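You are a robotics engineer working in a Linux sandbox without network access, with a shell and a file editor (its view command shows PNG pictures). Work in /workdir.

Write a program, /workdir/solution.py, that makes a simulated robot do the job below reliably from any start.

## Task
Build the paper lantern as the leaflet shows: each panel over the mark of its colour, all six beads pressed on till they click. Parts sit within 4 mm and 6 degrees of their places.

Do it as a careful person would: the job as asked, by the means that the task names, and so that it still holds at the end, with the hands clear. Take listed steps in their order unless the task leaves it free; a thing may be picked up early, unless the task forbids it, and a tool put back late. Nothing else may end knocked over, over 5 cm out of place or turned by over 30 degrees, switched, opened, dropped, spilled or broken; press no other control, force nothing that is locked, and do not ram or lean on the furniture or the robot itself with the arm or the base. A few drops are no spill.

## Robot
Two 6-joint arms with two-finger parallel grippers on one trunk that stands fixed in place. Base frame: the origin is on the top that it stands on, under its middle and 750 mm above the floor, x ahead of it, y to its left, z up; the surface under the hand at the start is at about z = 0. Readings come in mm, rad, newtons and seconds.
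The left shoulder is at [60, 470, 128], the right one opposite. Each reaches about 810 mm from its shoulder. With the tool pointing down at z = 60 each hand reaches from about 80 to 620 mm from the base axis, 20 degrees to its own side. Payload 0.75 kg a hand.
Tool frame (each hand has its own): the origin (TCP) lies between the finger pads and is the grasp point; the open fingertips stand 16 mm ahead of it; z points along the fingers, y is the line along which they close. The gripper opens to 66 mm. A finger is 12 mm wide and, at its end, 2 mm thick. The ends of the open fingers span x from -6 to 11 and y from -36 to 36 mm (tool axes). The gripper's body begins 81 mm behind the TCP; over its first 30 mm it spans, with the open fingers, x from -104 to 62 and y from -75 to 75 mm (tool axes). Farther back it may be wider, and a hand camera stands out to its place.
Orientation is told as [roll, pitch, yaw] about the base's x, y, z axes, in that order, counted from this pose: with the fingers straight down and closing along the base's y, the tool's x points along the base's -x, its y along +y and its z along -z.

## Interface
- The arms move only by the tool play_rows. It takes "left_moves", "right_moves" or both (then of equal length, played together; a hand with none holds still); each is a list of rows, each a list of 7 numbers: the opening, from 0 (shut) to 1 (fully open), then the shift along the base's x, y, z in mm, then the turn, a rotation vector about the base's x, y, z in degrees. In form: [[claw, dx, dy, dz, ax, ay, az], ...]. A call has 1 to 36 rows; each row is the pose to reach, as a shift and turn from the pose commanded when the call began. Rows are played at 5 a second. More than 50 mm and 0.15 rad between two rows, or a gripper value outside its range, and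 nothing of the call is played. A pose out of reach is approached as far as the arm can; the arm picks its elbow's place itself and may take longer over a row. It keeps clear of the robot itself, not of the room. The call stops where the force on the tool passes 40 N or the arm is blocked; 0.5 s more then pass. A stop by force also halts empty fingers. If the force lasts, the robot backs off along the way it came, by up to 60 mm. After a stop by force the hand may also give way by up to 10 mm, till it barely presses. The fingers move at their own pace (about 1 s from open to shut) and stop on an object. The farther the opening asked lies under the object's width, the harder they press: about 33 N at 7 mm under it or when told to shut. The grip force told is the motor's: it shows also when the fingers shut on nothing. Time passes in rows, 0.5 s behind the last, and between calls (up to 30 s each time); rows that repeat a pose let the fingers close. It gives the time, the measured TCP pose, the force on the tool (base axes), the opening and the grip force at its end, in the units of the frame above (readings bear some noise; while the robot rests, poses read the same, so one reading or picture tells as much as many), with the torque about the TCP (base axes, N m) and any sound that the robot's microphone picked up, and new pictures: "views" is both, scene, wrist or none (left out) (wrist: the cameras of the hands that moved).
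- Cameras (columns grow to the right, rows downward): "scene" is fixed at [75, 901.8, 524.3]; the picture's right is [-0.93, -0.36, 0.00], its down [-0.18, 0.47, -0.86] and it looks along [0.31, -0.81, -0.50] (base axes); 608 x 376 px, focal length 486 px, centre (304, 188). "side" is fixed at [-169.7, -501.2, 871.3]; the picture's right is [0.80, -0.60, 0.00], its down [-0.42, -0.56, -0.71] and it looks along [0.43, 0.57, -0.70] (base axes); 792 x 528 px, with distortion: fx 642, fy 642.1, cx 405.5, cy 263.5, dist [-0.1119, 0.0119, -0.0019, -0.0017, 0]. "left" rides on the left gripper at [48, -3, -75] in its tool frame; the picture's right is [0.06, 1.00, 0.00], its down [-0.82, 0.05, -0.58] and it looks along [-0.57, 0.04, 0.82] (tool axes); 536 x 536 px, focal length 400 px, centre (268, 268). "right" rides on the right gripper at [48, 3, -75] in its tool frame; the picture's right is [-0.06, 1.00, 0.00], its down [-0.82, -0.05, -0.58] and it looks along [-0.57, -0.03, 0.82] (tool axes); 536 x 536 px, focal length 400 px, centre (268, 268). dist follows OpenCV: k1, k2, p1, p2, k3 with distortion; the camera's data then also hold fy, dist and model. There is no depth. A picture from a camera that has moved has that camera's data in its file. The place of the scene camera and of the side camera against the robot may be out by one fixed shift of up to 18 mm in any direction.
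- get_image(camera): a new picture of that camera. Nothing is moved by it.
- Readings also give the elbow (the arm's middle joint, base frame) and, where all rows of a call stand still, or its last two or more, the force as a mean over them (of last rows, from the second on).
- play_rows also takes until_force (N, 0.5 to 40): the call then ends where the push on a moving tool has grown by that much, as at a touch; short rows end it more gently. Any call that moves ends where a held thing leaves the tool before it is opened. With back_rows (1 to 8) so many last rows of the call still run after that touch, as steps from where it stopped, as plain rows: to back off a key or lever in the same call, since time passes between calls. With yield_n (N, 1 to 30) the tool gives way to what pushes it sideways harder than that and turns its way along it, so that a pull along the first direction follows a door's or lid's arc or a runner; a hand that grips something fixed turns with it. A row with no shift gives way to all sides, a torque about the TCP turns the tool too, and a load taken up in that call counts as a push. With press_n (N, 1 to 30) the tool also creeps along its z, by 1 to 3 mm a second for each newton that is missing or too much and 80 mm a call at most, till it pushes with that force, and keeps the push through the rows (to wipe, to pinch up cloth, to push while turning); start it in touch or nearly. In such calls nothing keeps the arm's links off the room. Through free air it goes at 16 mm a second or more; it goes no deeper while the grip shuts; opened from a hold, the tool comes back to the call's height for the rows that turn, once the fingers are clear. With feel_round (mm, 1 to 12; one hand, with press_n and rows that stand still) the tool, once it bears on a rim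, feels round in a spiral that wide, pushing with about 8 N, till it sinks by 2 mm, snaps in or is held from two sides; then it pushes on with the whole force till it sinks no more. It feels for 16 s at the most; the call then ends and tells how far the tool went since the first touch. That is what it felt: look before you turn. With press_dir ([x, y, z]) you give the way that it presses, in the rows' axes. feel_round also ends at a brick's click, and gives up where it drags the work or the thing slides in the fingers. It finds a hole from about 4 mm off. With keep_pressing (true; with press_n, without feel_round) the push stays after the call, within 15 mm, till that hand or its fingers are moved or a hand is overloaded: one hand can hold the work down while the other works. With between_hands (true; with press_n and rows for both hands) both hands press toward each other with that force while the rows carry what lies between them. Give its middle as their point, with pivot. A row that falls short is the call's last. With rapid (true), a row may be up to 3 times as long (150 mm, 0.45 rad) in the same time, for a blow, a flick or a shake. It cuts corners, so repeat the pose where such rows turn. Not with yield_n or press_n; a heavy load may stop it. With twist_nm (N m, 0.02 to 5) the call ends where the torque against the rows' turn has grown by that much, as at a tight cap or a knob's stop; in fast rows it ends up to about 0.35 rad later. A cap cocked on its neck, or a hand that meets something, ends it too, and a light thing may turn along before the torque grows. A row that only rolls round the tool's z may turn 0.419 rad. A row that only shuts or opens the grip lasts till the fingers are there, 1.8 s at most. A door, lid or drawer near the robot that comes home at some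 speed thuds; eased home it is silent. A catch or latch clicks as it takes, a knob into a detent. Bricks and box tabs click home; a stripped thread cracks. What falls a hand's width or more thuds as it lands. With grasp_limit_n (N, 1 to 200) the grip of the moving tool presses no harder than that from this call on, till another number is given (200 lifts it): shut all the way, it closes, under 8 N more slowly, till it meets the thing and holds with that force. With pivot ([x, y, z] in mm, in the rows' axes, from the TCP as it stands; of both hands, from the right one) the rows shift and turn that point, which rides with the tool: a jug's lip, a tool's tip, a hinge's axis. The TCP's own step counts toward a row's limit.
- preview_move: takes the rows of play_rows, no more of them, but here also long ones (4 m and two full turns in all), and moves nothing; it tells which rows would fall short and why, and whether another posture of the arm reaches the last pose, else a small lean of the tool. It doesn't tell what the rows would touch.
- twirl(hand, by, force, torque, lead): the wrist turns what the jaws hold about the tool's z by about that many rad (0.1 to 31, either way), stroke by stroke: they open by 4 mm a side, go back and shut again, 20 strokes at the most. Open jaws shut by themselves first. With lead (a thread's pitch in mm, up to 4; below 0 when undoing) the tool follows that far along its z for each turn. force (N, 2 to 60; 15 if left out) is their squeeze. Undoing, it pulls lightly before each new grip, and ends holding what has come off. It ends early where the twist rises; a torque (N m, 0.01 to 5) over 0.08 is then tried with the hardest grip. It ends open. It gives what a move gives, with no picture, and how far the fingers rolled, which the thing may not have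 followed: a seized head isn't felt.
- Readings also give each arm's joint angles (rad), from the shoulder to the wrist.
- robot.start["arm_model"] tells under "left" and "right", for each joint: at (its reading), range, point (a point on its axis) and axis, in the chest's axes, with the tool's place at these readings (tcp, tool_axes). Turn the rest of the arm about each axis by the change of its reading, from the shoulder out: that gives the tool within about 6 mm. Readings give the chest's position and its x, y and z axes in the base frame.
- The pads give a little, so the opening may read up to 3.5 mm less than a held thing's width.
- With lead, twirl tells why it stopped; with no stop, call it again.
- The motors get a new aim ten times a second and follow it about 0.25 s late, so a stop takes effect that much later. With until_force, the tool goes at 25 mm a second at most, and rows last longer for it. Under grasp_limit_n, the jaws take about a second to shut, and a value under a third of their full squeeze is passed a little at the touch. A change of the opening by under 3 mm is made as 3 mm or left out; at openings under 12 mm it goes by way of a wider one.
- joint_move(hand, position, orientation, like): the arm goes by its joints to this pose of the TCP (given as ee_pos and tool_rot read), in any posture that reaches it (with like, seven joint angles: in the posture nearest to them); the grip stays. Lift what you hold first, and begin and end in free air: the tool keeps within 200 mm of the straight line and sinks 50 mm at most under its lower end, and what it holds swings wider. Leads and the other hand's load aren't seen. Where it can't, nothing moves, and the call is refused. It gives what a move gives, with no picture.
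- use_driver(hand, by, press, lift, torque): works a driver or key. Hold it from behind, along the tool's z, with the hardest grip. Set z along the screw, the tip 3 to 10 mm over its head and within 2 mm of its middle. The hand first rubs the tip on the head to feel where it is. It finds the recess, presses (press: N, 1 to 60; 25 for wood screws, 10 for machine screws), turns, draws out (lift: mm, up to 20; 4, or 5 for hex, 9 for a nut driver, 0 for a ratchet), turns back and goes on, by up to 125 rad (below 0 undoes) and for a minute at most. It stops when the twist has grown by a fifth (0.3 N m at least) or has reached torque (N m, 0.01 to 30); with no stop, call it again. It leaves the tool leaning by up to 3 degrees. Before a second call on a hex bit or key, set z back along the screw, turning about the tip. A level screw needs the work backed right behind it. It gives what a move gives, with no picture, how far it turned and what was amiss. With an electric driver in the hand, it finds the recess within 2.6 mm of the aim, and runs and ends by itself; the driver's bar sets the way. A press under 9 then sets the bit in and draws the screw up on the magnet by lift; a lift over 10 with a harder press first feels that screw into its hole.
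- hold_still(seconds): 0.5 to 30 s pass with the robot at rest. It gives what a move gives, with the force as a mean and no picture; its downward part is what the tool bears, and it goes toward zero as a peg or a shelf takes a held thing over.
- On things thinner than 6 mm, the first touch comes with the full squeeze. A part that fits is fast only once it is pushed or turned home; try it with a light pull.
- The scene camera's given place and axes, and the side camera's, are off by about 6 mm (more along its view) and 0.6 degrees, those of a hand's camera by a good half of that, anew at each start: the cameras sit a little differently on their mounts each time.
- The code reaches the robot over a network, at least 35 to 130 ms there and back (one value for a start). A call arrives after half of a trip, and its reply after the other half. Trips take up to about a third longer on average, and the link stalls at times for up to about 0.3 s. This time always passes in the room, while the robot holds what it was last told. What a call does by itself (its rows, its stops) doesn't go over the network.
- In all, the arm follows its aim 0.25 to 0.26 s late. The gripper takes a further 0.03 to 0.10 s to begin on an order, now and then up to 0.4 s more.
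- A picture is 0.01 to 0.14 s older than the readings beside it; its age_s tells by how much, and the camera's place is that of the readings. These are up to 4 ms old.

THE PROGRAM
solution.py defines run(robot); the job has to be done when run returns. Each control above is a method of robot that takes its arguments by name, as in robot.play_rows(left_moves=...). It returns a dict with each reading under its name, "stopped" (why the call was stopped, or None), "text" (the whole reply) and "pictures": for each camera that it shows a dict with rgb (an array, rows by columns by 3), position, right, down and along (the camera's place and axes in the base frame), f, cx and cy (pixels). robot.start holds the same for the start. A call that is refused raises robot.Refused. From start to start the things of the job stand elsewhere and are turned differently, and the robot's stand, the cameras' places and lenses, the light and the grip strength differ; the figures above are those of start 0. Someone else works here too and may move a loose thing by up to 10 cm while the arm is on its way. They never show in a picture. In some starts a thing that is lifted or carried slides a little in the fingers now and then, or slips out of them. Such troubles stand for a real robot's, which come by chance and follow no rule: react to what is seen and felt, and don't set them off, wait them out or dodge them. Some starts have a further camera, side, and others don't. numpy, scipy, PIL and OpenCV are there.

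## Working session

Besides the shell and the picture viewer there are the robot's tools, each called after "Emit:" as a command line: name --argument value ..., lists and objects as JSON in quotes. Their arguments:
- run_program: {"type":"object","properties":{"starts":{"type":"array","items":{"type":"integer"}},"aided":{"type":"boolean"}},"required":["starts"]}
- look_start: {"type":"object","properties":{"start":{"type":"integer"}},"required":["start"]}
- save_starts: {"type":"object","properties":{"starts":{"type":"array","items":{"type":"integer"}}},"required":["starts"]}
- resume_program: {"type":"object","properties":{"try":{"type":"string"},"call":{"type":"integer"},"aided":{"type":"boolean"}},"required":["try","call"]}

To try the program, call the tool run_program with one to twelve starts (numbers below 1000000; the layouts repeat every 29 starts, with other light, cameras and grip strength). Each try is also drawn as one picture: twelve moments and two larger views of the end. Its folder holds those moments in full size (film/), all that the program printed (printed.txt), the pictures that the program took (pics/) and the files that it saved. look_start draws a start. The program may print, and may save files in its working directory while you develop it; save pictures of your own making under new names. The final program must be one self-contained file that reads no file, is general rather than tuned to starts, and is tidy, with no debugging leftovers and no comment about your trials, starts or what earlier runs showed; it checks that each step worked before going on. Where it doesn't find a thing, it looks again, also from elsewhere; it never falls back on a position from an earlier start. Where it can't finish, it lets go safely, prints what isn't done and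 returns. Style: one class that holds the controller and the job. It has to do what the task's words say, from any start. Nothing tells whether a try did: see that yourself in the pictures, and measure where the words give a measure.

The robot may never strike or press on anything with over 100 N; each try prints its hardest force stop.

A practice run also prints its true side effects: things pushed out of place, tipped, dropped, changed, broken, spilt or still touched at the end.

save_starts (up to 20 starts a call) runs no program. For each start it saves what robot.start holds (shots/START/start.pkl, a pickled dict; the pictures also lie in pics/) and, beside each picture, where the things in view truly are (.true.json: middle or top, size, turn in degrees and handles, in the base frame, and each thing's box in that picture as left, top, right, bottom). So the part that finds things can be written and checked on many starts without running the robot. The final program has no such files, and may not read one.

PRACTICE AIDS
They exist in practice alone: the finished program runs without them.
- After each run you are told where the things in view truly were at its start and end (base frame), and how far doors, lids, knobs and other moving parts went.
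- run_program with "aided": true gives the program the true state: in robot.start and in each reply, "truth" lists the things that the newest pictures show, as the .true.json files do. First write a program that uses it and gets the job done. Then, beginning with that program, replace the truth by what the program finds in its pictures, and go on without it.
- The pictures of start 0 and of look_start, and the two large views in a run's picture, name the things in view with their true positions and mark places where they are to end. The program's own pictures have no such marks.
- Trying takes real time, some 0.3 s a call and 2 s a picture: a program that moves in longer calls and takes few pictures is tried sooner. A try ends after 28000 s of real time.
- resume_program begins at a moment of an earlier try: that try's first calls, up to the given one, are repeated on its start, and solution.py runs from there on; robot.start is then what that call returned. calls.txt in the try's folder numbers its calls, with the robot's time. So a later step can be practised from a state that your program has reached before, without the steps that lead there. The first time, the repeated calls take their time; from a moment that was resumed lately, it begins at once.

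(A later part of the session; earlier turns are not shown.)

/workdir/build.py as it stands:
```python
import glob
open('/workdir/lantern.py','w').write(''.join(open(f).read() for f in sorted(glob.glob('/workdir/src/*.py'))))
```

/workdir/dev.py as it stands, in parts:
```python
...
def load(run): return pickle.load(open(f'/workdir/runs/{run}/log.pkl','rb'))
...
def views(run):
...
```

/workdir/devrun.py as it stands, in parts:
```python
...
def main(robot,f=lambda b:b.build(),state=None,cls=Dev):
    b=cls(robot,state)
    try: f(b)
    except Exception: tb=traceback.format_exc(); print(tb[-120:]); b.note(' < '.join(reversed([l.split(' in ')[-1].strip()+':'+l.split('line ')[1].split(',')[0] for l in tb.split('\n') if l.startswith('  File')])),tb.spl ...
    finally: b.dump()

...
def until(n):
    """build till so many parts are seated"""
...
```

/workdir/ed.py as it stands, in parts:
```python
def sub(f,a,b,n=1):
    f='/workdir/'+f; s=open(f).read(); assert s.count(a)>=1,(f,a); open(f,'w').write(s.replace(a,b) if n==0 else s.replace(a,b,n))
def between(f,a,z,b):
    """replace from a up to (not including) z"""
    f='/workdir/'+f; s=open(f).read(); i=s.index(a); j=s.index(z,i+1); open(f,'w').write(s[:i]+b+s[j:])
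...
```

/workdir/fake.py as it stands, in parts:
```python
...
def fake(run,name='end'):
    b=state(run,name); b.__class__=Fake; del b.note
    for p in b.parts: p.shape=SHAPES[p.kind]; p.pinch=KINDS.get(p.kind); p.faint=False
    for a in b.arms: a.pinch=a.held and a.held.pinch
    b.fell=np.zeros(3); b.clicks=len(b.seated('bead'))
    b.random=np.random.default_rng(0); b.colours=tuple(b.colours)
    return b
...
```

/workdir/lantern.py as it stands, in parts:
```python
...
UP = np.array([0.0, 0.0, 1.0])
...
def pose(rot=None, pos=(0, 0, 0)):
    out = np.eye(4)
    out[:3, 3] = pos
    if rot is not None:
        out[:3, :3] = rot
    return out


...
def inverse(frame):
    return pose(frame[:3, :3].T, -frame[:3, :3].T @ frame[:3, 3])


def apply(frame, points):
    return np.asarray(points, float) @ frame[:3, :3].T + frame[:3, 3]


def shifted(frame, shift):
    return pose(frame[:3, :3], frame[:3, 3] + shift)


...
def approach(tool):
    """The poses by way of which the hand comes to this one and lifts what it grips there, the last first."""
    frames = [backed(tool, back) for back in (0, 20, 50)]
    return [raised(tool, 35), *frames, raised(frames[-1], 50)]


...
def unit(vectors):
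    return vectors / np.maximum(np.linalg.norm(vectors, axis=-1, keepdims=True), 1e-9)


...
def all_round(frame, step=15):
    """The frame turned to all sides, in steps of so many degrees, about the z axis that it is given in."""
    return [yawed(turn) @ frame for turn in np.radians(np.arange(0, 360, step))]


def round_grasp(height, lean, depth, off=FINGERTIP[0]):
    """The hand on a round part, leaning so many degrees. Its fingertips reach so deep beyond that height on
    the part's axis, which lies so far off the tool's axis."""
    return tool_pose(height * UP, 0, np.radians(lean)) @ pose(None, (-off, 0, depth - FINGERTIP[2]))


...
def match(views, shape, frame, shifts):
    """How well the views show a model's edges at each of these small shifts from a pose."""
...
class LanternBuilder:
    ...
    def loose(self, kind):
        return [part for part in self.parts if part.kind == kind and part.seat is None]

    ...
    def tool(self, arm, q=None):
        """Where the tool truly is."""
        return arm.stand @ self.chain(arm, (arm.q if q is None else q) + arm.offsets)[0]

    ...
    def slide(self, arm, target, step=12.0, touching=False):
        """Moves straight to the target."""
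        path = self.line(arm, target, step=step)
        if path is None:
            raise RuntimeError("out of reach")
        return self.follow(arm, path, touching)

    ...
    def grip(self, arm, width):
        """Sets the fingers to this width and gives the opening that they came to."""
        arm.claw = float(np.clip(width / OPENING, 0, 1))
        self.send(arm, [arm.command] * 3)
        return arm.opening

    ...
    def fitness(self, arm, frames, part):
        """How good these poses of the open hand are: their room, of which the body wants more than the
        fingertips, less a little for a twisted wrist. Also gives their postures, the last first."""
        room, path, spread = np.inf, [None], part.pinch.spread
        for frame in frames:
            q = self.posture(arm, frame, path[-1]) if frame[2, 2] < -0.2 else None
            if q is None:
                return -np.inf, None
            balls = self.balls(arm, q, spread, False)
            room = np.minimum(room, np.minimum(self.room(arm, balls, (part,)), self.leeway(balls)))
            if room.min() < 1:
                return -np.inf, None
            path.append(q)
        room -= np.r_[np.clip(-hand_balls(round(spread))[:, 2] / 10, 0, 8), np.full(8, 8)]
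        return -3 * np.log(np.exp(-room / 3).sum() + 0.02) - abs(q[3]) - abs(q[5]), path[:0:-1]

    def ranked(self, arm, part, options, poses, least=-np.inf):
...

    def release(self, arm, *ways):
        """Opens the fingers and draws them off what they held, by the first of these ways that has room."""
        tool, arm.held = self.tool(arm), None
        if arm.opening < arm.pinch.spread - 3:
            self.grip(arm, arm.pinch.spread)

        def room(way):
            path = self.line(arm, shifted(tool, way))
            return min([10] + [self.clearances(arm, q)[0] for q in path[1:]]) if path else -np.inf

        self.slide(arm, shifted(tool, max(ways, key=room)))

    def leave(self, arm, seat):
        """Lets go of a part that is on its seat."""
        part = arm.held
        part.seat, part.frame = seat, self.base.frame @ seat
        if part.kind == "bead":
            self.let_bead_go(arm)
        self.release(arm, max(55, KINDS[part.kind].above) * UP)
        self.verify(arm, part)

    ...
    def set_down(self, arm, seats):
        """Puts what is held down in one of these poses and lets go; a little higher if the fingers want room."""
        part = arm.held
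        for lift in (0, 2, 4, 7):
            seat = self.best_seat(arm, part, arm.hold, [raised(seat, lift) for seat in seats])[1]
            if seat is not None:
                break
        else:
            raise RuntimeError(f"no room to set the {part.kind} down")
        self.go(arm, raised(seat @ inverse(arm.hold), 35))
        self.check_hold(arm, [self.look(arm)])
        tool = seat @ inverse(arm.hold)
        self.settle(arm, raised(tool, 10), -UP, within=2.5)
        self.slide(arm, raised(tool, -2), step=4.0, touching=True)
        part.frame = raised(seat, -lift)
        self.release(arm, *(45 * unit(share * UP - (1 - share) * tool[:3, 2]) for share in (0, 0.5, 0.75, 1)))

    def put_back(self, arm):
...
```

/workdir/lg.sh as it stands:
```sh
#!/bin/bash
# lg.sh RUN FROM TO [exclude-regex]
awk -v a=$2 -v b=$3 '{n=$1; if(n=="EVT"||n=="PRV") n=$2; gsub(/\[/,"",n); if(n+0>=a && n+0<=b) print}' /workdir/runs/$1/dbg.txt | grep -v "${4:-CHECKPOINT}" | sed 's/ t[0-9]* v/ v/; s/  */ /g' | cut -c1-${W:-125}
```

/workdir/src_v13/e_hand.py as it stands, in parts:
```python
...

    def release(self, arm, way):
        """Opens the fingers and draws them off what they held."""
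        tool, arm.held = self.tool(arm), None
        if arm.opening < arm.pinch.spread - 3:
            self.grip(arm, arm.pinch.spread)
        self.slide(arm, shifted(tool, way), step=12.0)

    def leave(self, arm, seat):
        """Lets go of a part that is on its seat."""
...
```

```bash
cd /workdir && grep -E "plan|identify|TROUBLE|CHECKPOINT" runs/078_start261/dbg.txt | grep -v ^PRV | sed -n 20,110p | cut -c1-150; echo; grep -E "plan|identify|TROUBLE|CHECKPOINT" runs/078_start266/dbg.txt | grep -v ^PRV | sed -n 22,80p | cut -c1-150
```

```text
[239 t455 v66] identify bead True [361.3 326.    7.1] tilt 0
[239 t455 v66] plan left bead [361. 326.   7.] score -2.2 lean 0 cpu 7.6
[263 t500 v71] CHECKPOINT s09
[278 t518 v74] identify bead True [239.7 376.2   7.4] tilt 0
[278 t518 v74] plan left bead [240. 376.   7.] score -2.5 lean 0 cpu 6.8
[307 t566 v79] CHECKPOINT s10
[320 t581 v82] identify bead True [161.4 378.4  10.4] tilt 105
[325 t581 v82] plan left bead [161. 378.  10.] score -inf lean False cpu 1.3
[331 t581 v82] plan left bead [161. 378.  10.] score -inf lean False cpu 1.4
[1961 t581 v82] plan left bead [161. 378.  10.] score -inf lean False cpu 89.7
[1961 t581 v82] TROUBLE no room to take the bead take:1565 < rearrange:1786 < take_upright:1797 < set_bead:1884 < build:2126
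[1961 t581 v82] CHECKPOINT t1961
[1994 t894 v91] identify bead True [162.  378.4   7.1] tilt 86
[1999 t894 v91] plan left bead [162. 378.   7.] score -inf lean False cpu 1.8
[2006 t894 v91] plan left bead [162. 378.   7.] score -inf lean False cpu 2.2
[3591 t894 v91] plan left bead [162. 378.   7.] score -31.8 lean 81 cpu 86.9
[3617 t1210 v96] identify bead True [326.5 335.9  15.1] tilt 88
[3617 t1210 v96] plan left bead [327. 336.  15.] score -8.1 lean 50 cpu 3.5
[3645 t1269 v101] identify bead True [323.4 345.2   7.4] tilt 0
[3645 t1269 v101] plan left bead [323. 345.   7.] score -2.6 lean 0 cpu 4.2
[3677 t1324 v106] CHECKPOINT s11
[3683 t1339 v109] identify bead True [381.4 460.6   7.2] tilt 0
[3683 t1339 v109] plan left bead [381. 461.   7.] score -2.1 lean 0 cpu 8.1
[3715 t1400 v114] CHECKPOINT s12
[3721 t1415 v117] identify bead True [306.9 490.3   7. ] tilt 0
[3721 t1415 v117] plan left bead [307. 490.   7.] score -2.3 lean 0 cpu 6.7
[3748 t1464 v122] CHECKPOINT s13
[3759 t1479 v125] identify bead True [251.  499.9   6.8] tilt 0
[3763 t1479 v125] plan left bead [251. 500.   7.] score -2.5 lean 0 cpu 6.1
[3795 t1529 v130] CHECKPOINT s14
[3797 t1534 v130] plan right panel [467. -72.   8.] score -4.6 lean 50 cpu 0.1
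[3797 t1534 v130] plan left panel [467. -72.   8.] score 3.1 lean 50 cpu 0.0
[3797 t1534 v130] plan right panel [ 420. -161.    8.] score 1.1 lean 50 cpu 0.0
[3848 t1646 v140] CHECKPOINT s15
[3850 t1652 v140] plan right panel [467. -72.   8.] score -3.0 lean 50 cpu 0.1
[3850 t1652 v140] plan left panel [467. -72.   8.] score 3.1 lean 50 cpu 0.0
[3886 t1734 v147] CHECKPOINT s16
[3888 t1738 v147] plan right panel [423. -69.   8.] score -5.8 lean 50 cpu 0.1
[3888 t1738 v147] plan left panel [423. -69.   8.] score 3.7 lean 50 cpu 0.0
[3888 t1738 v147] plan right panel [ 376. -161.    8.] score 4.5 lean 50 cpu 0.0
[3888 t1738 v147] plan left panel [ 376. -161.    8.] score -5.1 lean 50 cpu 0.1
[3923 t1820 v154] CHECKPOINT s17
[3925 t1828 v154] plan right panel [423. -69.   8.] score -4.2 lean 50 cpu 0.1
[3925 t1828 v154] plan left panel [423. -69.   8.] score 3.7 lean 50 cpu 0.0
[3962 t1915 v161] CHECKPOINT s18
[3964 t1922 v161] plan right panel [377. -70.   8.] score 8.8 lean 50 cpu 0.0
[3964 t1922 v161] plan left panel [377. -70.   8.] score 9.0 lean 50 cpu 0.0
[3964 t1922 v161] plan right panel [ 467. -162.    8.] score 3.3 lean 50 cpu 0.0
[4002 t2001 v168] CHECKPOINT s19
[4004 t2006 v168] plan right panel [ 467. -162.    8.] score 3.3 lean 50 cpu 0.0
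[4043 t2089 v175] CHECKPOINT s20
[4046 t2100 v175] CHECKPOINT end

[321 t478 v71] CHECKPOINT s09
[327 t494 v74] identify bead True [384.5 472.5   6.9] tilt 0
[327 t494 v74] plan left bead [385. 473.   7.] score -2.6 lean 0 cpu 6.6
[355 t546 v79] CHECKPOINT s10
[368 t562 v82] identify bead True [245.6 503.9   7. ] tilt 0
[372 t562 v82] plan left bead [246. 504.   7.] score -2.3 lean 0 cpu 5.7
[402 t607 v87] CHECKPOINT s11
[422 t616 v91] identify bead True [189.9 523.1   6.6] tilt 81
[422 t616 v91] plan left bead [190. 523.   7.] score -inf lean False cpu 1.3
[422 t616 v91] plan left bead [190. 523.   7.] score -inf lean False cpu 1.7
[976 t616 v91] plan left bead [190. 523.   7.] score -16.6 lean 101 cpu 53.3
[985 t720 v92] TROUBLE the bead has slipped out of the fingers check_grip:1037 < send:1025 < follow:1047 < slide:1074 < take:1579 < rearrange:1786 < t
[985 t720 v92] CHECKPOINT t985
[1025 t750 v102] identify bead True [188.7 523.1   6.6] tilt 80
[1028 t750 v102] plan left bead [189. 523.   7.] score -inf lean False cpu 1.2
[1031 t750 v102] plan left bead [189. 523.   7.] score -10.7 lean 90 cpu 1.7
[1040 t766 v103] TROUBLE the fingers missed the bead close_on:1589 < take:1578 < rearrange:1786 < take_upright:1797 < set_bead:1884 < build:2126
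[1040 t766 v103] CHECKPOINT t1040
[1066 t802 v112] identify bead True [336.2 567.1  -1.5] tilt 0
[1066 t802 v112] plan left bead [336. 567.  -1.] score -3.1 lean 0 cpu 5.4
[1090 t846 v117] CHECKPOINT s12
[1115 t866 v121] identify bead True [188.8 522.9   6.6] tilt 81
[1118 t866 v121] plan left bead [189. 523.   7.] score -inf lean False cpu 1.8
[1121 t866 v121] plan left bead [189. 523.   7.] score -28.9 lean 100 cpu 1.7
[1900 t866 v121] plan left bead [189. 523.   7.] score -24.3 lean 101 cpu 56.5
[1926 t1022 v126] identify bead True [313.9 350.8  16.2] tilt 91
[1926 t1022 v126] plan left bead [314. 351.  16.] score -8.1 lean 50 cpu 2.9
[1945 t1067 v131] identify bead True [322.4 354.    7.7] tilt 0
[1945 t1067 v131] plan left bead [322. 354.   8.] score -2.1 lean 0 cpu 4.3
[1972 t1113 v136] CHECKPOINT s13
[1978 t1128 v139] identify bead True [432.6 552.4  -1.5] tilt 0
[1978 t1128 v139] plan left bead [433. 552.  -1.] score -4.6 lean 0 cpu 3.2
[2009 t1184 v144] CHECKPOINT s14
[2011 t1188 v144] plan right panel [466. -55.   6.] score -5.0 lean 50 cpu 0.1
[2011 t1188 v144] plan left panel [466. -55.   6.] score 3.1 lean 50 cpu 0.0
[2011 t1188 v144] plan right panel [ 418. -145.    7.] score 0.9 lean 50 cpu 0.0
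[2011 t1188 v144] plan left panel [ 418. -145.    7.] score -17.6 lean 58 cpu 0.0
[2044 t1260 v151] CHECKPOINT s15
[2046 t1267 v151] plan right panel [466. -55.   6.] score -3.0 lean 50 cpu 0.1
[2046 t1267 v151] plan left panel [466. -55.   6.] score 3.1 lean 50 cpu 0.0
[2081 t1343 v158] CHECKPOINT s16
[2083 t1349 v158] plan left panel [421. -54.   7.] score 2.4 lean 50 cpu 0.0
[2083 t1349 v158] plan right panel [421. -54.   7.] score -5.4 lean 50 cpu 0.1
[2083 t1349 v158] plan right panel [ 373. -142.    7.] score 2.5 lean 50 cpu 0.0
[2083 t1349 v158] plan left panel [ 373. -142.    7.] score -4.7 lean 50 cpu 0.1
[2117 t1424 v165] CHECKPOINT s17
[2119 t1428 v165] plan left panel [421. -54.   7.] score 2.6 lean 50 cpu 0.0
[2119 t1428 v165] plan right panel [421. -54.   7.] score -3.0 lean 50 cpu 0.1
[2155 t1512 v172] CHECKPOINT s18
[2157 t1516 v172] plan right panel [376. -53.   7.] score 9.1 lean 50 cpu 0.0
[2157 t1516 v172] plan right panel [ 463. -145.    6.] score 2.5 lean 50 cpu 0.0
[2192 t1595 v179] CHECKPOINT s19
[2194 t1600 v179] plan right panel [ 463. -145.    6.] score 2.5 lean 50 cpu 0.0
[2228 t1680 v186] CHECKPOINT s20
[2231 t1689 v186] CHECKPOINT end
```

```bash
cd /workdir && for d in runs/0[5-7]*_start*; do n=${d##*start}; l=$((n%29)); if [ -f $d/dbg.txt ] && grep -qE "plan left bead.*score -(inf|[1-9][0-9])" $d/dbg.txt; then echo "== $d layout $l"; grep -E "plan left bead.*score -(inf|[1-9][0-9])|TROUBLE" $d/dbg.txt | cut -c1-110 | grep -v "cpu [0-2]\.[0-9]$" | head -8; fi; done 2>/dev/null | tail -120
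```

```text
== runs/055_start134 layout 18
[467 t439 v69] plan left bead [182. 343.   8.] score -13.0 lean 80 cpu 7.2
[546 t439 v69] TROUBLE no clear way travel:1037 < go:1043 < take:1529 < rearrange:1717 < take_upright:1728 < s
[733 t504 v77] plan left bead [182. 344.   7.] score -inf lean False cpu 6.5
[733 t504 v77] TROUBLE no room to take the bead take:1527 < rearrange:1717 < take_upright:1728 < set_bead:1816
[962 t618 v93] plan left bead [182. 344.   8.] score -19.2 lean 87 cpu 7.1
== runs/055_start135 layout 19
[319 t479 v75] plan left bead [185. 400.  -1.] score -inf lean False cpu 7.1
[319 t479 v75] TROUBLE no room to take the bead take:1527 < rearrange:1717 < take_upright:1728 < set_bead:1816
[360 t524 v84] TROUBLE no clear way travel:1037 < go:1043 < take:1529 < take_upright:1727 < set_bead:1816 < bu
[492 t631 v103] plan left bead [185. 400.  -1.] score -inf lean False cpu 6.1
[492 t631 v103] TROUBLE no room to take the bead take:1527 < rearrange:1717 < take_upright:1728 < set_bead:181
[582 t677 v112] plan left bead [185. 400.  -1.] score -25.4 lean 30 cpu 5.9
== runs/057_start135 layout 19
[412 t479 v4] plan left bead [185. 400.  -1.] score -17.7 lean 30 cpu 12.4
== runs/058_start134 layout 18
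[632 t439 v3] plan left bead [182. 343.   8.] score -13.0 lean 81 cpu 17.1
[672 t535 v9] TROUBLE no room to set the bead down set_down:1699 < rearrange:1726 < take_upright:1736 < set_be
[675 t538 v9] TROUBLE no room to place the bead put:1608 < set_bead:1826 < build:2054
[677 t540 v9] TROUBLE no room to place the bead put:1608 < set_bead:1826 < build:2054
[684 t552 v10] TROUBLE no room to place the bead put:1608 < set_bead:1826 < build:2054
== runs/060_start134 layout 18
[629 t440 v3] plan left bead [182. 344.   7.] score -inf lean False cpu 11.9
[951 t440 v3] plan left bead [182. 344.   7.] score -28.4 lean 80 cpu 12.8
[989 t521 v4] TROUBLE the fingers missed the bead close_on:1551 < take:1540 < rearrange:1736 < take_upright:17
[1425 t559 v12] plan left bead [182. 344.   9.] score -inf lean False cpu 12.4
[1786 t559 v12] plan left bead [182. 344.   9.] score -14.2 lean 120 cpu 14.0
== runs/064_start128 layout 12
== runs/064_start137 layout 21
[163 t266 v43] TROUBLE the candle is not where it was take:1543 < take_upright:1751 < set_candle:1812 < build:
[467 t711 v107] plan left bead [174. 491.   5.] score -15.8 lean 118 cpu 10.0
[536 t837 v118] TROUBLE the bead has slipped out of the fingers check_grip:1013 < send:1000 < follow:1023 < tr
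[733 t1194 v160] TROUBLE the lantern is not where it was aim:1591 < insert_panel:2006 < set_panel:1891 < build
[760 t1248 v167] TROUBLE the lantern is not where it was aim:1591 < insert_panel:2006 < set_panel:1891 < build
[785 t1299 v174] TROUBLE the lantern is not where it was aim:1591 < insert_panel:2006 < set_panel:1891 < build
== runs/064_start149 layout 4
[255 t453 v66] TROUBLE the bead is not where it was take:1543 < take_upright:1751 < set_bead:1840 < build:2071
[704 t748 v107] plan left bead [191. 466.   6.] score -24.4 lean 111 cpu 12.2
== runs/066_start166 layout 21
[523 t810 v106] TROUBLE stopped on the way (None) travel:1046 < look_at:1126 < <genexpr>:1143 < see:1143 < ide
[561 t838 v114] plan left bead [174. 492.   7.] score -14.4 lean 110 cpu 7.8
[571 t862 v115] TROUBLE the bead has slipped out of the fingers check_grip:1019 < send:1006 < follow:1029 < sl
[607 t890 v124] plan left bead [170. 496.   8.] score -inf lean False cpu 9.6
[607 t890 v124] TROUBLE no room to take the bead take:1541 < rearrange:1749 < take_upright:1760 < set_bead:184
[645 t942 v133] plan left bead [170. 496.   8.] score -inf lean False cpu 9.9
[645 t942 v133] TROUBLE no room to take the bead take:1541 < rearrange:1749 < take_upright:1760 < set_bead:184
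== runs/066_start178 layout 4
[261 t454 v69] TROUBLE the bead is not where it was take_upright:1756 < set_bead:1846 < build:2079
[282 t486 v77] TROUBLE the bead is not where it was take_upright:1756 < set_bead:1846 < build:2079
[335 t598 v92] TROUBLE the bead is not where it was take:1551 < rearrange:1749 < take_upright:1760 < set_bead:
[779 t816 v124] plan left bead [191. 466.   8.] score -26.0 lean 129 cpu 15.7
[979 t1257 v163] TROUBLE the panel is not where it was take:1551 < take_panel:1935 < set_panel:1892 < build:20
== runs/068_start166 layout 21
== runs/069_start203 layout 0
[1081 t576 v85] plan left bead [161. 378.  10.] score -10.4 lean 108 cpu 49.7
== runs/069_start208 layout 5
== runs/069_start211 layout 8
[279 t429 v66] plan left bead [200. 332.   7.] score -10.1 lean 65 cpu 45.3
[583 t838 v106] TROUBLE the bead is not where it was take:1563 < take_upright:1777 < set_bead:1865 < build:209
== runs/069_start215 layout 12
== runs/072_start207 layout 4
[719 t756 v102] plan left bead [191. 467.   7.] score -12.9 lean 120 cpu 27.2
[908 t1220 v140] TROUBLE the fingers missed the panel close_on:1576 < take:1565 < take_panel:1957 < set_panel:
[979 t1377 v166] TROUBLE no clear way travel:1051 < go:1057 < hand_over:1999 < set_panel:1918 < build:2103
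== runs/072_start222 layout 19
[244 t457 v67] TROUBLE the bead is not where it was take:1563 < take_upright:1778 < set_bead:1866 < build:2103
== runs/072_start224 layout 21
[170 t282 v44] TROUBLE the candle is not where it was take:1563 < take_upright:1778 < set_candle:1839 < build:
[254 t438 v68] TROUBLE the roof has slipped out of the fingers check_grip:1027 < send:1015 < follow:1037 < tra
[270 t469 v74] TROUBLE roof not found survey_roof:1427 < set_roof:1846 < build:2103
== runs/075_start236 layout 4
[286 t507 v77] TROUBLE out of reach slide:1073 < release:1675 < leave:1683 < set_bead:1878 < build:2111
[913 t1458 v173] TROUBLE the panel is not where it was take:1571 < take_panel:1965 < set_panel:1921 < build:21
[937 t1508 v178] TROUBLE no clear way travel:1061 < go:1067 < hand_over:2007 < set_panel:1926 < build:2111
== runs/075_start239 layout 7
[215 t385 v58] TROUBLE the roof has slipped out of the fingers check_grip:1037 < send:1025 < follow:1047 < tra
[381 t628 v95] plan left bead [180. 400.  -1.] score -12.3 lean 20 cpu 3.3
[753 t1361 v165] TROUBLE the panel is not where it was take:1571 < take_panel:1965 < set_panel:1921 < build:21
== runs/075_start250 layout 18
== runs/078_start261 layout 0
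[1961 t581 v82] plan left bead [161. 378.  10.] score -inf lean False cpu 89.7
[1961 t581 v82] TROUBLE no room to take the bead take:1565 < rearrange:1786 < take_upright:1797 < set_bead:188
[3591 t894 v91] plan left bead [162. 378.   7.] score -31.8 lean 81 cpu 86.9
== runs/078_start265 layout 4
[1284 t721 v99] plan left bead [192. 466.   8.] score -29.0 lean 124 cpu 50.1
== runs/078_start266 layout 5
[976 t616 v91] plan left bead [190. 523.   7.] score -16.6 lean 101 cpu 53.3
[985 t720 v92] TROUBLE the bead has slipped out of the fingers check_grip:1037 < send:1025 < follow:1047 < sli
[1040 t766 v103] TROUBLE the fingers missed the bead close_on:1589 < take:1578 < rearrange:1786 < take_upright
[1900 t866 v121] plan left bead [189. 523.   7.] score -24.3 lean 101 cpu 56.5
== runs/078_start268 layout 7
[325 t532 v83] plan left bead [180. 399.  -1.] score -12.9 lean 20 cpu 3.5
[686 t1251 v153] TROUBLE the panel is not where it was take:1576 < take_panel:1975 < set_panel:1931 < build:21
== runs/078_start273 layout 12
[798 t614 v91] plan left bead [178. 516.  12.] score -31.0 lean 137 cpu 51.1
== runs/078_start279 layout 18
```

```bash
cd /workdir && grep ^PRV runs/078_start261/dbg.txt | awk '$2>331 && $2<1961' | cut -d' ' -f3- | sed 's/[0-9.]* mm/X mm/' | cut -c1-100 | sort | uniq -c | sort -rn | head -20; W=170 ./lg.sh 078_start261 3591 3617 | grep -v ^PRV; W=170 ./lg.sh 078_start266 976 1042 | grep -v ^PRV
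```

```text
    214 6 short: row 3, 4, 5, 6 (row 3: the arm would meet the robot's body; short by X mm and 0
    162 12 short: row 9, 10, 11, 12 (row 9: the arm would meet the robot's body; short by X mm an
    117 13 short: row 9, 10, 11, 12, 13 (row 9: joint 6 at its end (1 is at the shoulder); short by 
    112 7 short: row 4, 5, 6, 7 (row 4: the arm would meet the robot's body; short by X mm and 0
     99 8 short: row 5, 6, 7, 8 (row 5: the arm would meet the robot's body; short by X mm and 0
     84 11 short: row 8, 9, 10, 11 (row 8: the arm would meet the robot's body; short by X mm and
     65 10 short: row 7, 8, 9, 10 (row 7: the arm would meet the robot's body; short by X mm and 
     57 5 short: row 2, 3, 4, 5 (row 2: the arm would meet the robot's body; short by X mm and 0
     51 5 short: row 4, 5 (row 4: the arm would meet the robot's body; short by X mm and 0.0 rad
     50 5 short: row 3, 4, 5 (row 3: the arm would meet the robot's body; short by X mm and 0.0 
     47 14 short: row 10, 11, 12, 13, 14 (row 10: joint 6 at its end (1 is at the shoulder); short b
     45 12 short: row 10, 11, 12 (row 10: the arm would meet the robot's body; short by X mm and 
     42 14 short: row 9, 10, 11, 12, 13, 14 (row 9: joint 6 at its end (1 is at the shoulder); short
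     40 13 short: row 10, 11, 12, 13 (row 10: the arm would meet the robot's body; short by X mm 
     38 9 short: row 6, 7, 8, 9 (row 6: the arm would meet the robot's body; short by X mm and 0
     33 9 short: row 7, 8, 9 (row 7: the arm would meet the robot's body; short by X mm and 0.0 
     30 8 short: row 5, 6, 7, 8 (row 5: the arm would meet the robot's body; short by X mm and 0.
     28 9 short: row 8, 9 (row 8: the arm would meet the robot's body; short by X mm and 0.0 rad
     27 13 short: row 11, 12, 13 (row 11: the arm would meet the robot's body; short by X mm and 
     25 11 short: row 9, 10, 11 (row 9: the arm would meet the robot's body; short by X mm and 0.
[3591 v91] plan left bead [162. 378. 7.] score -31.8 lean 81 cpu 86.9
[3598 v92] locate take bead 1 share 0.40 good 25 [ 0. -0. -0.] [-0.7 -0.2 -0.1]
[3600 v92] settle 0.80 in 2
[3601 v92] slide lag [ 1.1 -0.7 -0.5] [-0.2, -1.0, 2.9] open 26.4
[3602 v92] grip left 0 -> 20.5 32.8
[3606 v93] locate check_hold bead 1 share 0.66 good 28 [-0.2 -0.4 -0. ] [ 0.5 0.6 -0.4]
[3606 v93] hold bead [ 0.2 -0.3 0.1] [-0.7 0.7 0.4] open 20.5 z 11.1
[3608 v93] settle 0.80 in 2
[3609 v93] slide lag [ 0.5 -0.3 0.9] [-0.3, 1.4, 6.8] open 20.5
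[3610 v93] grip left 27.0 -> 26.7 0.0
[3617 v96] identify bead True [326.5 335.9 15.1] tilt 88
[3617 v96] plan left bead [327. 336. 15.] score -8.1 lean 50 cpu 3.5
[976 v91] plan left bead [190. 523. 7.] score -16.6 lean 101 cpu 53.3
[980 v92] locate take bead 1 share 0.49 good 31 [ 0.2 -0.6 -0. ] [ 0.4 0.2 -0.3]
[982 v92] settle 0.90 in 2
[983 v92] slide lag [-0.9 0.1 0.9] [1.4, -0.4, 1.8] open 27.0
[984 v92] grip left 0 -> 13.9 32.8
EVT 985 719.6 stopped in row 3 (left hand): the held thing left the tool; the commanded pose is now the measured one ['stopped in row 3 (left hand): the held thing left t
[985 v92] TROUBLE the bead has slipped out of the fingers check_grip:1037 < send:1025 < follow:1047 < slide:1074 < take:1579 < rearrange:1786 < take_upright:1797 < set_be
[988 v92] grip left 66.0 -> 66.0 0.0
[1005 v98] fit board 6 share 0.51 good 220 [ 0. 0. -0.2] [-0.1 -2. -0.1]
[1025 v102] identify bead True [188.7 523.1 6.6] tilt 80
[1028 v102] plan left bead [189. 523. 7.] score -inf lean False cpu 1.2
[1031 v102] plan left bead [189. 523. 7.] score -10.7 lean 90 cpu 1.7
[1035 v103] locate take bead 1 share 0.53 good 34 [ 0.1 -0.2 0. ] [ 0.5 -0. -0.3]
[1037 v103] settle 1.10 in 2
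EVT 1038 763.8 None ["left hand out of reach, approached as far as the arm can: row 4 (row 4: the arm would meet the robot's body; short by 4.0 mm and 0.0 rad)"]
[1038 v103] slide lag [1.3 0.6 9.4] [1.1, 1.2, 3.1] open 27.0
[1039 v103] grip left 27.0 -> 27.0 0.1
[1040 v103] TROUBLE the fingers missed the bead close_on:1589 < take:1578 < rearrange:1786 < take_upright:1797 < set_bead:1884 < build:2126
```

```bash
cd /workdir && for r in 078_start261 078_start265 078_start266 078_start273; do python3 - $r <<'E'
import re,sys,collections
c=collections.Counter()
for l in open('runs/%s/dbg.txt'%sys.argv[1]):
    m=re.match(r'PRV (\d+) (\d+) short: row (\d+)[^(]*\(row \d+: ([a-z0-9 ]{12})',l)
    if m: c[(int(m[2])-int(m[3]),m[4])]+=1
print(sys.argv[1],sorted(c.items()))
E
done
cat > t91.py <<'E'
from fake import *
import lantern
for run,name in (('078_start261','s10'),):
    b=fake(run,name); a=b.left
    d=pickle.load(open(f'runs/{run}/views.pkl','rb'))
    part=min(b.loose('bead'),key=lambda p:np.hypot(p.frame[0,3]-161,p.frame[1,3]-378))
    part.frame=[f for k,f in d[91]['parts'] if k=='bead' and np.hypot(f[0,3]-161,f[1,3]-378)<15][0]; print(part.frame)
    middle=9
    as_upright = inverse(part.frame) @ pose(None, apply(part.frame, middle * UP) - middle * UP)
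    for cost,depth in ((1,3),(3,1.5),(7,-.5),(14,-2.5)):
        n=np.zeros(2,int); best=[-99,-99]
        for lean in range(-50,51,10):
            for off in (2.4,0):
                for g in all_round(round_grasp(middle,lean,depth,off),5):
                    F=approach(part.frame@as_upright@g)
                    for k in (0,1):
                        s=b.fitness(a,F[k:],part)[0]; n[k]+=s>-np.inf; best[k]=max(best[k],s)
        print(depth,n,best)
E
python3 t91.py
```

```text
078_start261 [((0, 'the arm woul'), 26), ((1, 'the arm woul'), 188), ((2, 'the arm woul'), 434), ((3, 'joint 6 at i'), 11), ((3, 'the arm woul'), 2096), ((4, 'joint 6 at i'), 333), ((5, 'joint 6 at i'), 100), ((6, 'joint 6 at i'), 5), ((6, 'the arm woul'), 1), ((7, 'the arm woul'), 14), ((8, 'the arm woul'), 19), ((9, 'the arm woul'), 3)]
078_start265 [((0, 'the arm woul'), 124), ((1, 'the arm woul'), 126), ((2, 'the arm woul'), 167), ((3, 'the arm woul'), 418), ((6, 'the arm woul'), 2), ((7, 'the arm woul'), 4), ((8, 'the arm woul'), 1)]
078_start266 [((0, 'joint 6 at i'), 1), ((0, 'the arm woul'), 250), ((1, 'joint 6 at i'), 2), ((1, 'the arm woul'), 255), ((2, 'the arm woul'), 211), ((3, 'the arm woul'), 518), ((4, 'joint 6 at i'), 2), ((4, 'the arm woul'), 1), ((5, 'joint 6 at i'), 3), ((6, 'joint 6 at i'), 1), ((20, 'the arm woul'), 2)]
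078_start273 [((0, 'the arm woul'), 95), ((1, 'the arm woul'), 93), ((2, 'the arm woul'), 75), ((3, 'the arm woul'), 141), ((4, 'joint 6 at i'), 2), ((4, 'the arm woul'), 3), ((5, 'the arm woul'), 1), ((6, 'the arm woul'), 2)]
[[ -0.04   0.81  -0.59 162.04]
 [ -0.05  -0.59  -0.81 378.38]
 [ -1.     0.     0.07   7.09]
 [  0.     0.     0.     1.  ]]
3 [349 349] [np.float64(-1.922077717218667), np.float64(-1.9152957741979098)]
1.5 [379 379] [np.float64(-0.6751296164412475), np.float64(-0.6711558563109679)]
-0.5 [425 425] [np.float64(0.9998307200563843), np.float64(0.9998345770302359)]
-2.5 [423 423] [np.float64(2.8395557517881937), np.float64(2.8395596948063524)]
```

```bash
cd /workdir && python3 - <<'E'
from ed import *
between(E,'    def release(self, arm, *ways):','    def leave(self, arm, seat):','''    def release(self, arm, way):
        """Opens the fingers and draws them off what they held."""
        tool, arm.held = self.tool(arm), None
        if arm.opening < arm.pinch.spread - 3:
            self.grip(arm, arm.pinch.spread)
        self.slide(arm, shifted(tool, way))

''')
sub(E,'''        self.release(arm, *(45 * unit(share * UP - (1 - share) * tool[:3, 2]) for share in (0, 0.5, 0.75, 1)))
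''','''        self.release(arm, 37 * UP)
''')
sub(E,'''        fingertips, less a little for a twisted wrist. Also gives their postures, the last first."""''',
'''        fingertips, less a little for a twisted wrist. They are given the last first. Also gives the postures
        on the way down to the lowest."""''')
sub(E,'''        return -3 * np.log(np.exp(-room / 3).sum() + 0.02) - abs(q[3]) - abs(q[5]), path[:0:-1]
''','''        lowest = np.argmin([frame[2, 3] for frame in frames])
        return -3 * np.log(np.exp(-room / 3).sum() + 0.02) - abs(q[3]) - abs(q[5]), path[:lowest:-1]
''')
E
cat ed.py; python3 build.py; sed -n 1,25p src/e_hand.py; sed -n 172,192p src/e_hand.py; python3 unused.py lantern.py | head -5; awk 'length>120' lantern.py
```

```text
def sub(f,a,b,n=1):
    f='/workdir/'+f; s=open(f).read(); assert s.count(a)>=1,(f,a); open(f,'w').write(s.replace(a,b) if n==0 else s.replace(a,b,n))
def between(f,a,z,b):
    """replace from a up to (not including) z"""
    f='/workdir/'+f; s=open(f).read(); i=s.index(a); j=s.index(z,i+1); open(f,'w').write(s[:i]+b+s[j:])
A,B,C,D,E,F='src/a_head.py','src/b_vision.py','src/c_control.py','src/d_find.py','src/e_hand.py','src/f_job.py'

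    # ------------------------------------------------------------ choosing grasps

    def fitness(self, arm, frames, part):
        """How good these poses of the open hand are: their room, of which the body wants more than the
        fingertips, less a little for a twisted wrist. They are given the last first. Also gives the postures
        on the way down to the lowest."""
        room, path, spread = np.inf, [None], part.pinch.spread
        for frame in frames:
            q = self.posture(arm, frame, path[-1]) if frame[2, 2] < -0.2 else None
            if q is None:
                return -np.inf, None
            balls = self.balls(arm, q, spread, False)
            room = np.minimum(room, np.minimum(self.room(arm, balls, (part,)), self.leeway(balls)))
            if room.min() < 1:
                return -np.inf, None
            path.append(q)
        room -= np.r_[np.clip(-hand_balls(round(spread))[:, 2] / 10, 0, 8), np.full(8, 8)]
        lowest = np.argmin([frame[2, 3] for frame in frames])
        return -3 * np.log(np.exp(-room / 3).sum() + 0.02) - abs(q[3]) - abs(q[5]), path[:lowest:-1]

    def ranked(self, arm, part, options, poses, least=-np.inf):
        """Yields the fitness and the option for those whose poses the hand can take, the best first.

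        Those that the robot only just allows come last."""
        if width:
            self.grip(arm, width)
        self.send(arm, self.swing(arm, arm.command, rest, 10.0) + [rest])
        arm.lead = np.zeros(6)

    def release(self, arm, way):
        """Opens the fingers and draws them off what they held."""
        tool, arm.held = self.tool(arm), None
        if arm.opening < arm.pinch.spread - 3:
            self.grip(arm, arm.pinch.spread)
        self.slide(arm, shifted(tool, way))

    def leave(self, arm, seat):
        """Lets go of a part that is on its seat."""
        part = arm.held
        part.seat, part.frame = seat, self.base.frame @ seat
        if part.kind == "bead":
            self.let_bead_go(arm)
        self.release(arm, max(55, KINDS[part.kind].above) * UP)
        self.verify(arm, part)

unused def run
unused def __init__
attrs never read []
record fields never read []
default never used pose rot
```

```bash
cd /workdir; (timeout 560 python3 t82.py 18 2 > o1.txt 2>&1 &) ; timeout 560 python3 t82.py 5 20 > o2.txt 2>&1; sleep 5; cat o1.txt o2.txt
```

```text
== layout 18
rearranged bead 125 -> 90 cpu 8
rearranged bead 90 -> 0 cpu 8
rearranged bead 154 -> 90 cpu 10
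rearranged bead 90 -> 0 cpu 3
rearranged bead 154 -> 90 cpu 8
rearranged bead 90 -> 0 cpu 4
rearranged bead 154 -> 90 cpu 115
rearranged bead 90 -> 0 cpu 4
The lantern is built.
cpu 284
== layout 5
rearranged bead 154 -> 90 cpu 9
rearranged bead 90 -> 0 cpu 4
The lantern is built.
cpu 119
== layout 20
rearranged bead 154 -> 90 cpu 120
rearranged bead 90 -> 0 cpu 4
rearranged bead 86 -> 0 cpu 3
rearranged bead 154 -> 90 cpu 4
rearranged bead 90 -> 0 cpu 5
rearranged bead 154 -> 90 cpu 9
rearranged bead 90 -> 0 cpu 3
LOW slide (np.float64(4.6), 'panel') None close_on<take<take
The lantern is built.
cpu 261
```

```bash
cd /workdir && cat o1.txt | tail -5; cat > solution.py <<'E'
import sys; sys.path.insert(0,'/workdir')
from devrun import *
def run(robot): main(robot, until(14))
E
grep CHECKPOINT runs/078_start263/dbg.txt | tail -9
```

```text
rearranged bead 90 -> 0 cpu 4
rearranged bead 154 -> 90 cpu 115
rearranged bead 90 -> 0 cpu 4
The lantern is built.
cpu 284
[364 t516 v80] CHECKPOINT s09
[397 t578 v88] CHECKPOINT s10
[431 t644 v96] CHECKPOINT s11
[463 t706 v104] CHECKPOINT s12
[475 t720 v107] CHECKPOINT t475
[537 t797 v118] CHECKPOINT t537
[538 t860 v118] CHECKPOINT t538
[539 t863 v118] CHECKPOINT t539
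[542 t872 v118] CHECKPOINT end
```

Emit:
resume_program --try "078_start263" --call 475

```text
start 263: the program ran to its end; ended at 927 s after 123 calls; force stops 0; side effects: none; picture: runs/079_start263/film.png
truly, at the start (base frame, mm): lantern base middle [285.0, 129.0, 20.0], turned -83.0 degrees; bamboo post middle [470.0, 455.0, 90.0], turned -90.0 degrees; bamboo post middle [470.0, 380.0, 90.0], turned -90.0 degrees; bamboo post middle [470.0, 305.0, 90.0], turned -90.0 degrees; bamboo post middle [410.0, 455.0, 90.0], turned -90.0 degrees; bamboo post middle [410.0, 380.0, 90.0], turned -90.0 degrees; bamboo post middle [410.0, 305.0, 90.0], turned -90.0 degrees; battery candle middle [215.0, 424.0, 42.0], turned 81.0 degrees; lantern roof middle [184.0, -151.0, 30.0], turned -151.0 degrees; red lantern panel middle [469.0, -110.0, 84.0], turned -87.0 degrees; yellow lantern panel middle [423.0, -113.0, 84.0], turned -87.0 degrees; green lantern panel middle [377.0, -115.0, 84.0], turned -87.0 degrees; red lantern panel middle [429.0, -202.0, 84.0], turned -87.0 degrees; yellow lantern panel middle [383.0, -205.0, 84.0], turned -87.0 degrees; green lantern panel middle [475.0, -200.0, 84.0], turned -87.0 degrees; gold bead middle [272.0, 344.0, 18.0], turned -105.0 degrees
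truly, at the end (base frame, mm): lantern base middle [285.0, 129.0, 20.0], turned -83.0 degrees; bamboo post middle [276.0, 210.0, 90.0], turned -139.0 degrees; bamboo post middle [351.0, 177.0, 90.0], turned -126.0 degrees; bamboo post middle [360.0, 96.0, 90.0], turned -143.0 degrees; bamboo post middle [210.0, 161.0, 90.0], turned -156.0 degrees; bamboo post middle [219.0, 80.0, 90.0], turned -139.0 degrees; bamboo post middle [294.0, 47.0, 90.0], turned -139.0 degrees; battery candle middle [285.0, 128.0, 66.0], turned -116.0 degrees; lantern roof middle [285.0, 129.0, 174.0], turned -144.0 degrees; red lantern panel middle [469.0, -110.0, 84.0], turned -87.0 degrees; yellow lantern panel middle [423.0, -113.0, 84.0], turned -87.0 degrees; green lantern panel middle [377.0, -115.0, 84.0], turned -87.0 degrees; red lantern panel middle [429.0, -202.0, 84.0], turned -87.0 degrees; yellow lantern panel middle [383.0, -205.0, 84.0], turned -87.0 degrees; green lantern panel middle [475.0, -200.0, 84.0], turned -87.0 degrees; gold bead middle [359.0, 95.0, 170.0], turned -136.0 degrees
Trouble 487 the bead is not where it was
```

Emit:
resume_program --try "078_start261" --call 307

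```text
start 261: the program ran to its end; ended at 1536 s after 3334 calls; force stops 1, the hardest at 58 N; side effects: none; picture: runs/080_start261/film.png
truly, at the start (base frame, mm): lantern base middle [234.0, 203.0, 20.0], turned -173.0 degrees; bamboo post middle [470.0, 505.0, 90.0], turned -90.0 degrees; bamboo post middle [470.0, 430.0, 90.0], turned -90.0 degrees; bamboo post middle [470.0, 355.0, 90.0], turned -90.0 degrees; bamboo post middle [410.0, 505.0, 90.0], turned -90.0 degrees; bamboo post middle [410.0, 430.0, 90.0], turned -90.0 degrees; bamboo post middle [410.0, 355.0, 90.0], turned -90.0 degrees; battery candle middle [300.0, 439.0, 42.0], turned -79.0 degrees; lantern roof middle [239.0, -147.0, 30.0], turned 104.0 degrees; red lantern panel middle [468.0, -69.0, 84.0], turned -90.0 degrees; yellow lantern panel middle [422.0, -69.0, 84.0], turned -90.0 degrees; green lantern panel middle [376.0, -69.0, 84.0], turned -90.0 degrees; red lantern panel middle [422.0, -159.0, 84.0], turned -90.0 degrees; yellow lantern panel middle [376.0, -159.0, 84.0], turned -90.0 degrees; green lantern panel middle [468.0, -159.0, 84.0], turned -90.0 degrees; gold bead middle [358.0, 330.0, 18.0], turned 153.0 degrees
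truly, at the end (base frame, mm): lantern base middle [234.0, 203.0, 20.0], turned -173.0 degrees; bamboo post middle [185.0, 269.0, 90.0], turned -143.0 degrees; bamboo post middle [153.0, 193.0, 90.0], turned -163.0 degrees; bamboo post middle [202.0, 127.0, 90.0], turned -164.0 degrees; bamboo post middle [266.0, 278.0, 90.0], turned -143.0 degrees; bamboo post middle [315.0, 212.0, 90.0], turned -125.0 degrees; bamboo post middle [283.0, 136.0, 90.0], turned -124.0 degrees; battery candle middle [235.0, 202.0, 66.0], turned -133.0 degrees; lantern roof middle [234.0, 202.0, 174.0], turned 127.0 degrees; red lantern panel middle [468.0, -69.0, 84.0], turned -90.0 degrees; yellow lantern panel middle [422.0, -69.0, 84.0], turned -90.0 degrees; green lantern panel middle [376.0, -69.0, 84.0], turned -90.0 degrees; red lantern panel middle [422.0, -159.0, 84.0], turned -90.0 degrees; yellow lantern panel middle [376.0, -159.0, 84.0], turned -90.0 degrees; green lantern panel middle [468.0, -159.0, 84.0], turned -90.0 degrees; gold bead middle [283.0, 136.0, 170.0], turned 97.0 degrees
Trouble 2041 stopped on the way (stopped in row 5 (left hand): the force on the tool passed its limit at 58 N (the readings are from after the stop); the commanded pose is now the measured one)
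```

```bash
cd /workdir && grep -v ^PRV runs/080_start261/dbg.txt | cut -c1-260 | head -60; ls runs/080_start261 | head -30; grep -n "play_rows" runs/080_start261/calls.txt | sed -n 1,16p | cut -c1-200
```

```text
[320 t581 v3] identify bead True [161.3 378.4  10.7] tilt 105
[325 t581 v3] plan left bead [161. 378.  11.] score -inf lean False cpu 1.6
[331 t581 v3] plan left bead [161. 378.  11.] score -inf lean False cpu 1.4
[1972 t581 v3] plan left bead [161. 378.  11.] score -30.6 lean 110 cpu 79.9
[2038 t581 v3] TIGHT take [16.31  1.85]
EVT 2041 865.5 stopped in row 5 (left hand): the force on the tool passed its limit at 58 N (the readings are from after the stop); the commanded pose is now the measured one ['heard: pop, pop', 'stopped in row 5 (left hand): the force on the tool passed its l
[2041 t866 v3] TROUBLE stopped on the way (stopped in row 5 (left hand): the force on the tool passed its limit at 58 N (the readings are from after the stop); the commanded pose is now the measured one) travel:1064 < take:1573 < rearrange:1783 < take_upright:
[2044 t870 v3]   grip left 66.0 -> 65.3 0.1
[2062 t884 v9]   fit board 6 share 0.66 good 265 [0.  0.  0.2] [ 0.2  1.3 -0.1]
[2074 t900 v12] identify bead True [161.8 378.4   7.5] tilt 88
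[2080 t900 v12] plan left bead [162. 378.   7.] score -inf lean False cpu 1.7
[2088 t900 v12] plan left bead [162. 378.   7.] score -inf lean False cpu 1.9
[3405 t900 v12] plan left bead [162. 378.   7.] score -17.4 lean 95 cpu 83.8
[3427 t1144 v13]   locate take bead 1 share 0.50 good 31 [-0.3  0.2 -0.1] [-0.4  0.1  0.1]
[3429 t1148 v13]   settle 0.86 in 2
[3430 t1150 v13]   slide lag [-0.9 -1.1  0.7] [1.3, -0.1, 2.8] open 26.4
[3431 t1152 v13]   grip left 0 -> 19.1 33.1
[3439 t1160 v14]   locate check_hold bead 1 share 0.75 good 31 [ 4.6 -2.6  0.1] [-0.  -0.1  0.8]
[3439 t1160 v14]   hold bead [-0.2 -5.3 -0. ] [ 0.6 -0.3 -0.3] open 19.1 z 6.5
[3440 t1162 v14]   settle 0.95 in 1
[3441 t1164 v14]   slide lag [ 0.2 -0.5  1.1] [-0.5, 0.8, 8.3] open 19.1
[3442 t1165 v14]   grip left 27.0 -> 27.1 0.0
[3449 t1183 v17] identify bead True [317.1 351.7  15.1] tilt 90
[3451 t1183 v17] plan left bead [317. 352.  15.] score -8.1 lean 50 cpu 2.1
[3453 t1192 v18]   locate take bead 1 share 0.67 good 43 [0.1 0.1 0. ] [-0.1  0.4 -0.1]
[3455 t1196 v18]   settle 0.74 in 2
[3456 t1198 v18]   slide lag [-0.5 -0.7  0.4] [4.9, -3.5, -3.0] open 27.1
[3457 t1199 v18]   grip left 0 -> 16.2 33.1
[3460 t1214 v19]   locate check_hold bead 1 share 0.59 good 22 [-0.1 -0.2 -0.1] [ 0.2 -1.4 -0.7]
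[3460 t1214 v19]   hold bead [0.1 0.2 0. ] [ 0.9 -0.3  0.2] open 16.2 z 19.8
[3461 t1216 v19]   settle 1.31 in 1
[3462 t1218 v19]   slide lag [0.7 0.7 1.4] [-5.1, 2.9, 4.2] open 16.2
[3463 t1220 v19]   grip left 27.0 -> 27.1 0.1
[3472 t1246 v22] identify bead True [324.1 344.9   7. ] tilt 0
[3472 t1246 v22] plan left bead [324. 345.   7.] score -3.0 lean 0 cpu 5.1
[3474 t1255 v23]   locate take bead 1 share 0.51 good 30 [ 0.  -0.5 -0. ] [ 0.2  0.3 -0.1]
[3476 t1259 v23]   settle 0.75 in 2
[3477 t1261 v23]   slide lag [0.4 0.5 0.8] [0.0, -0.1, 1.8] open 27.1
[3478 t1262 v23]   grip left 0 -> 16.8 33.0
[3481 t1268 v24]   fit roof 1 share 0.48 good 33 [-0.   0.   0.2] [-0.4 -0.6 -0.1]
[3481 t1268 v24]   locate check_hold bead 1 share 0.70 good 24 [-3.9 -3.6  0.1] [-0.4 -0.2  2.3]
[3481 t1268 v24]   hold bead [-0.2 -5.4 -0.2] [ 1.5 -0.5 -2.3] open 16.8 z 19.0
[3485 t1275 v24]   settle 0.99 in 4
[3486 t1277 v24]   slide lag [ 0.3  0.2 -0.7] [-1.6, 1.2, 1.2] open 16.8
[3487 t1278 v24]   slide lag [ 2.3 -1.3  3.9] [2.5, -2.9, 10.0] open 16.8
[3489 t1281 v24]   push 14 load [ 0.3 -1.2 -0.1] [-0.  0. 16.] after [-1.4 -0.3  0.8] open 16.8
EVT 3490 1283.2 None ['heard: snap']
[3491 t1285 v24]   push 20 load [ 1.8 -1.1 -1.8] [-2. -1. 20.] after [-0.4 -0.7 -1.1] open 16.8
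[3493 t1288 v24]   grip left 24 -> 23.8 0.4
[3494 t1289 v24]   push 12 load [ 1.  -0.4 -0.6] [-1.  1. 14.] after [-1.2  0.  -3.3] open 23.8
[3495 t1291 v24]   grip left 30 -> 29.7 0.1
[3496 t1291 v25]   fit bead 1 share 0.27 good 16 [ 0.   0.1 -0. ] [ 0.7 -0.8  0.1]
[3498 t1292 v26]   fit bead 1 share 0.45 good 26 [ 0.   0.1 -0. ] [ 1.  -0.8  0. ]
[3498 t1292 v26]   fit bead 1 share 0.10 good 6 [0.4 0.3 0.3] [ 1.3 -1.4 13.2]
[3500 t1294 v27]   locate verify bead 1 share 0.67 good 38 [-0.2  0.   0. ] [ 1.2 -0.9 -1. ]
[3506 t1310 v30] identify bead True [381.7 460.7   7. ] tilt 0
[3506 t1310 v30] plan left bead [382. 461.   7.] score -2.4 lean 0 cpu 6.6
[3508 t1322 v31]   locate take bead 1 share 0.58 good 34 [ 0.1 -0.7  0. ] [ 0.2  0.  -0.2]
[3511 t1327 v31]   settle 0.79 in 3
[3512 t1329 v31]   slide lag [-0.5 -0.7 -0. ] [0.8, 0.6, 3.2] open 26.7
calls.txt
dbg.txt
film
film.png
lantern_used.py
pics
printed.txt
solution.py
views.pkl
1:1 1.1 s play_rows
3:3 2.2 s play_rows
5:5 4.2 s play_rows
6:6 5.5 s play_rows
7:7 8.6 s play_rows
9:9 10.8 s play_rows
11:11 13.2 s play_rows
13:13 17.3 s play_rows
15:15 22.7 s play_rows
17:17 27.9 s play_rows
19:19 31.8 s play_rows
21:21 34.0 s play_rows
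23:23 37.8 s play_rows
24:24 42.3 s play_rows
26:26 45.5 s play_rows
28:28 50.7 s play_rows
```

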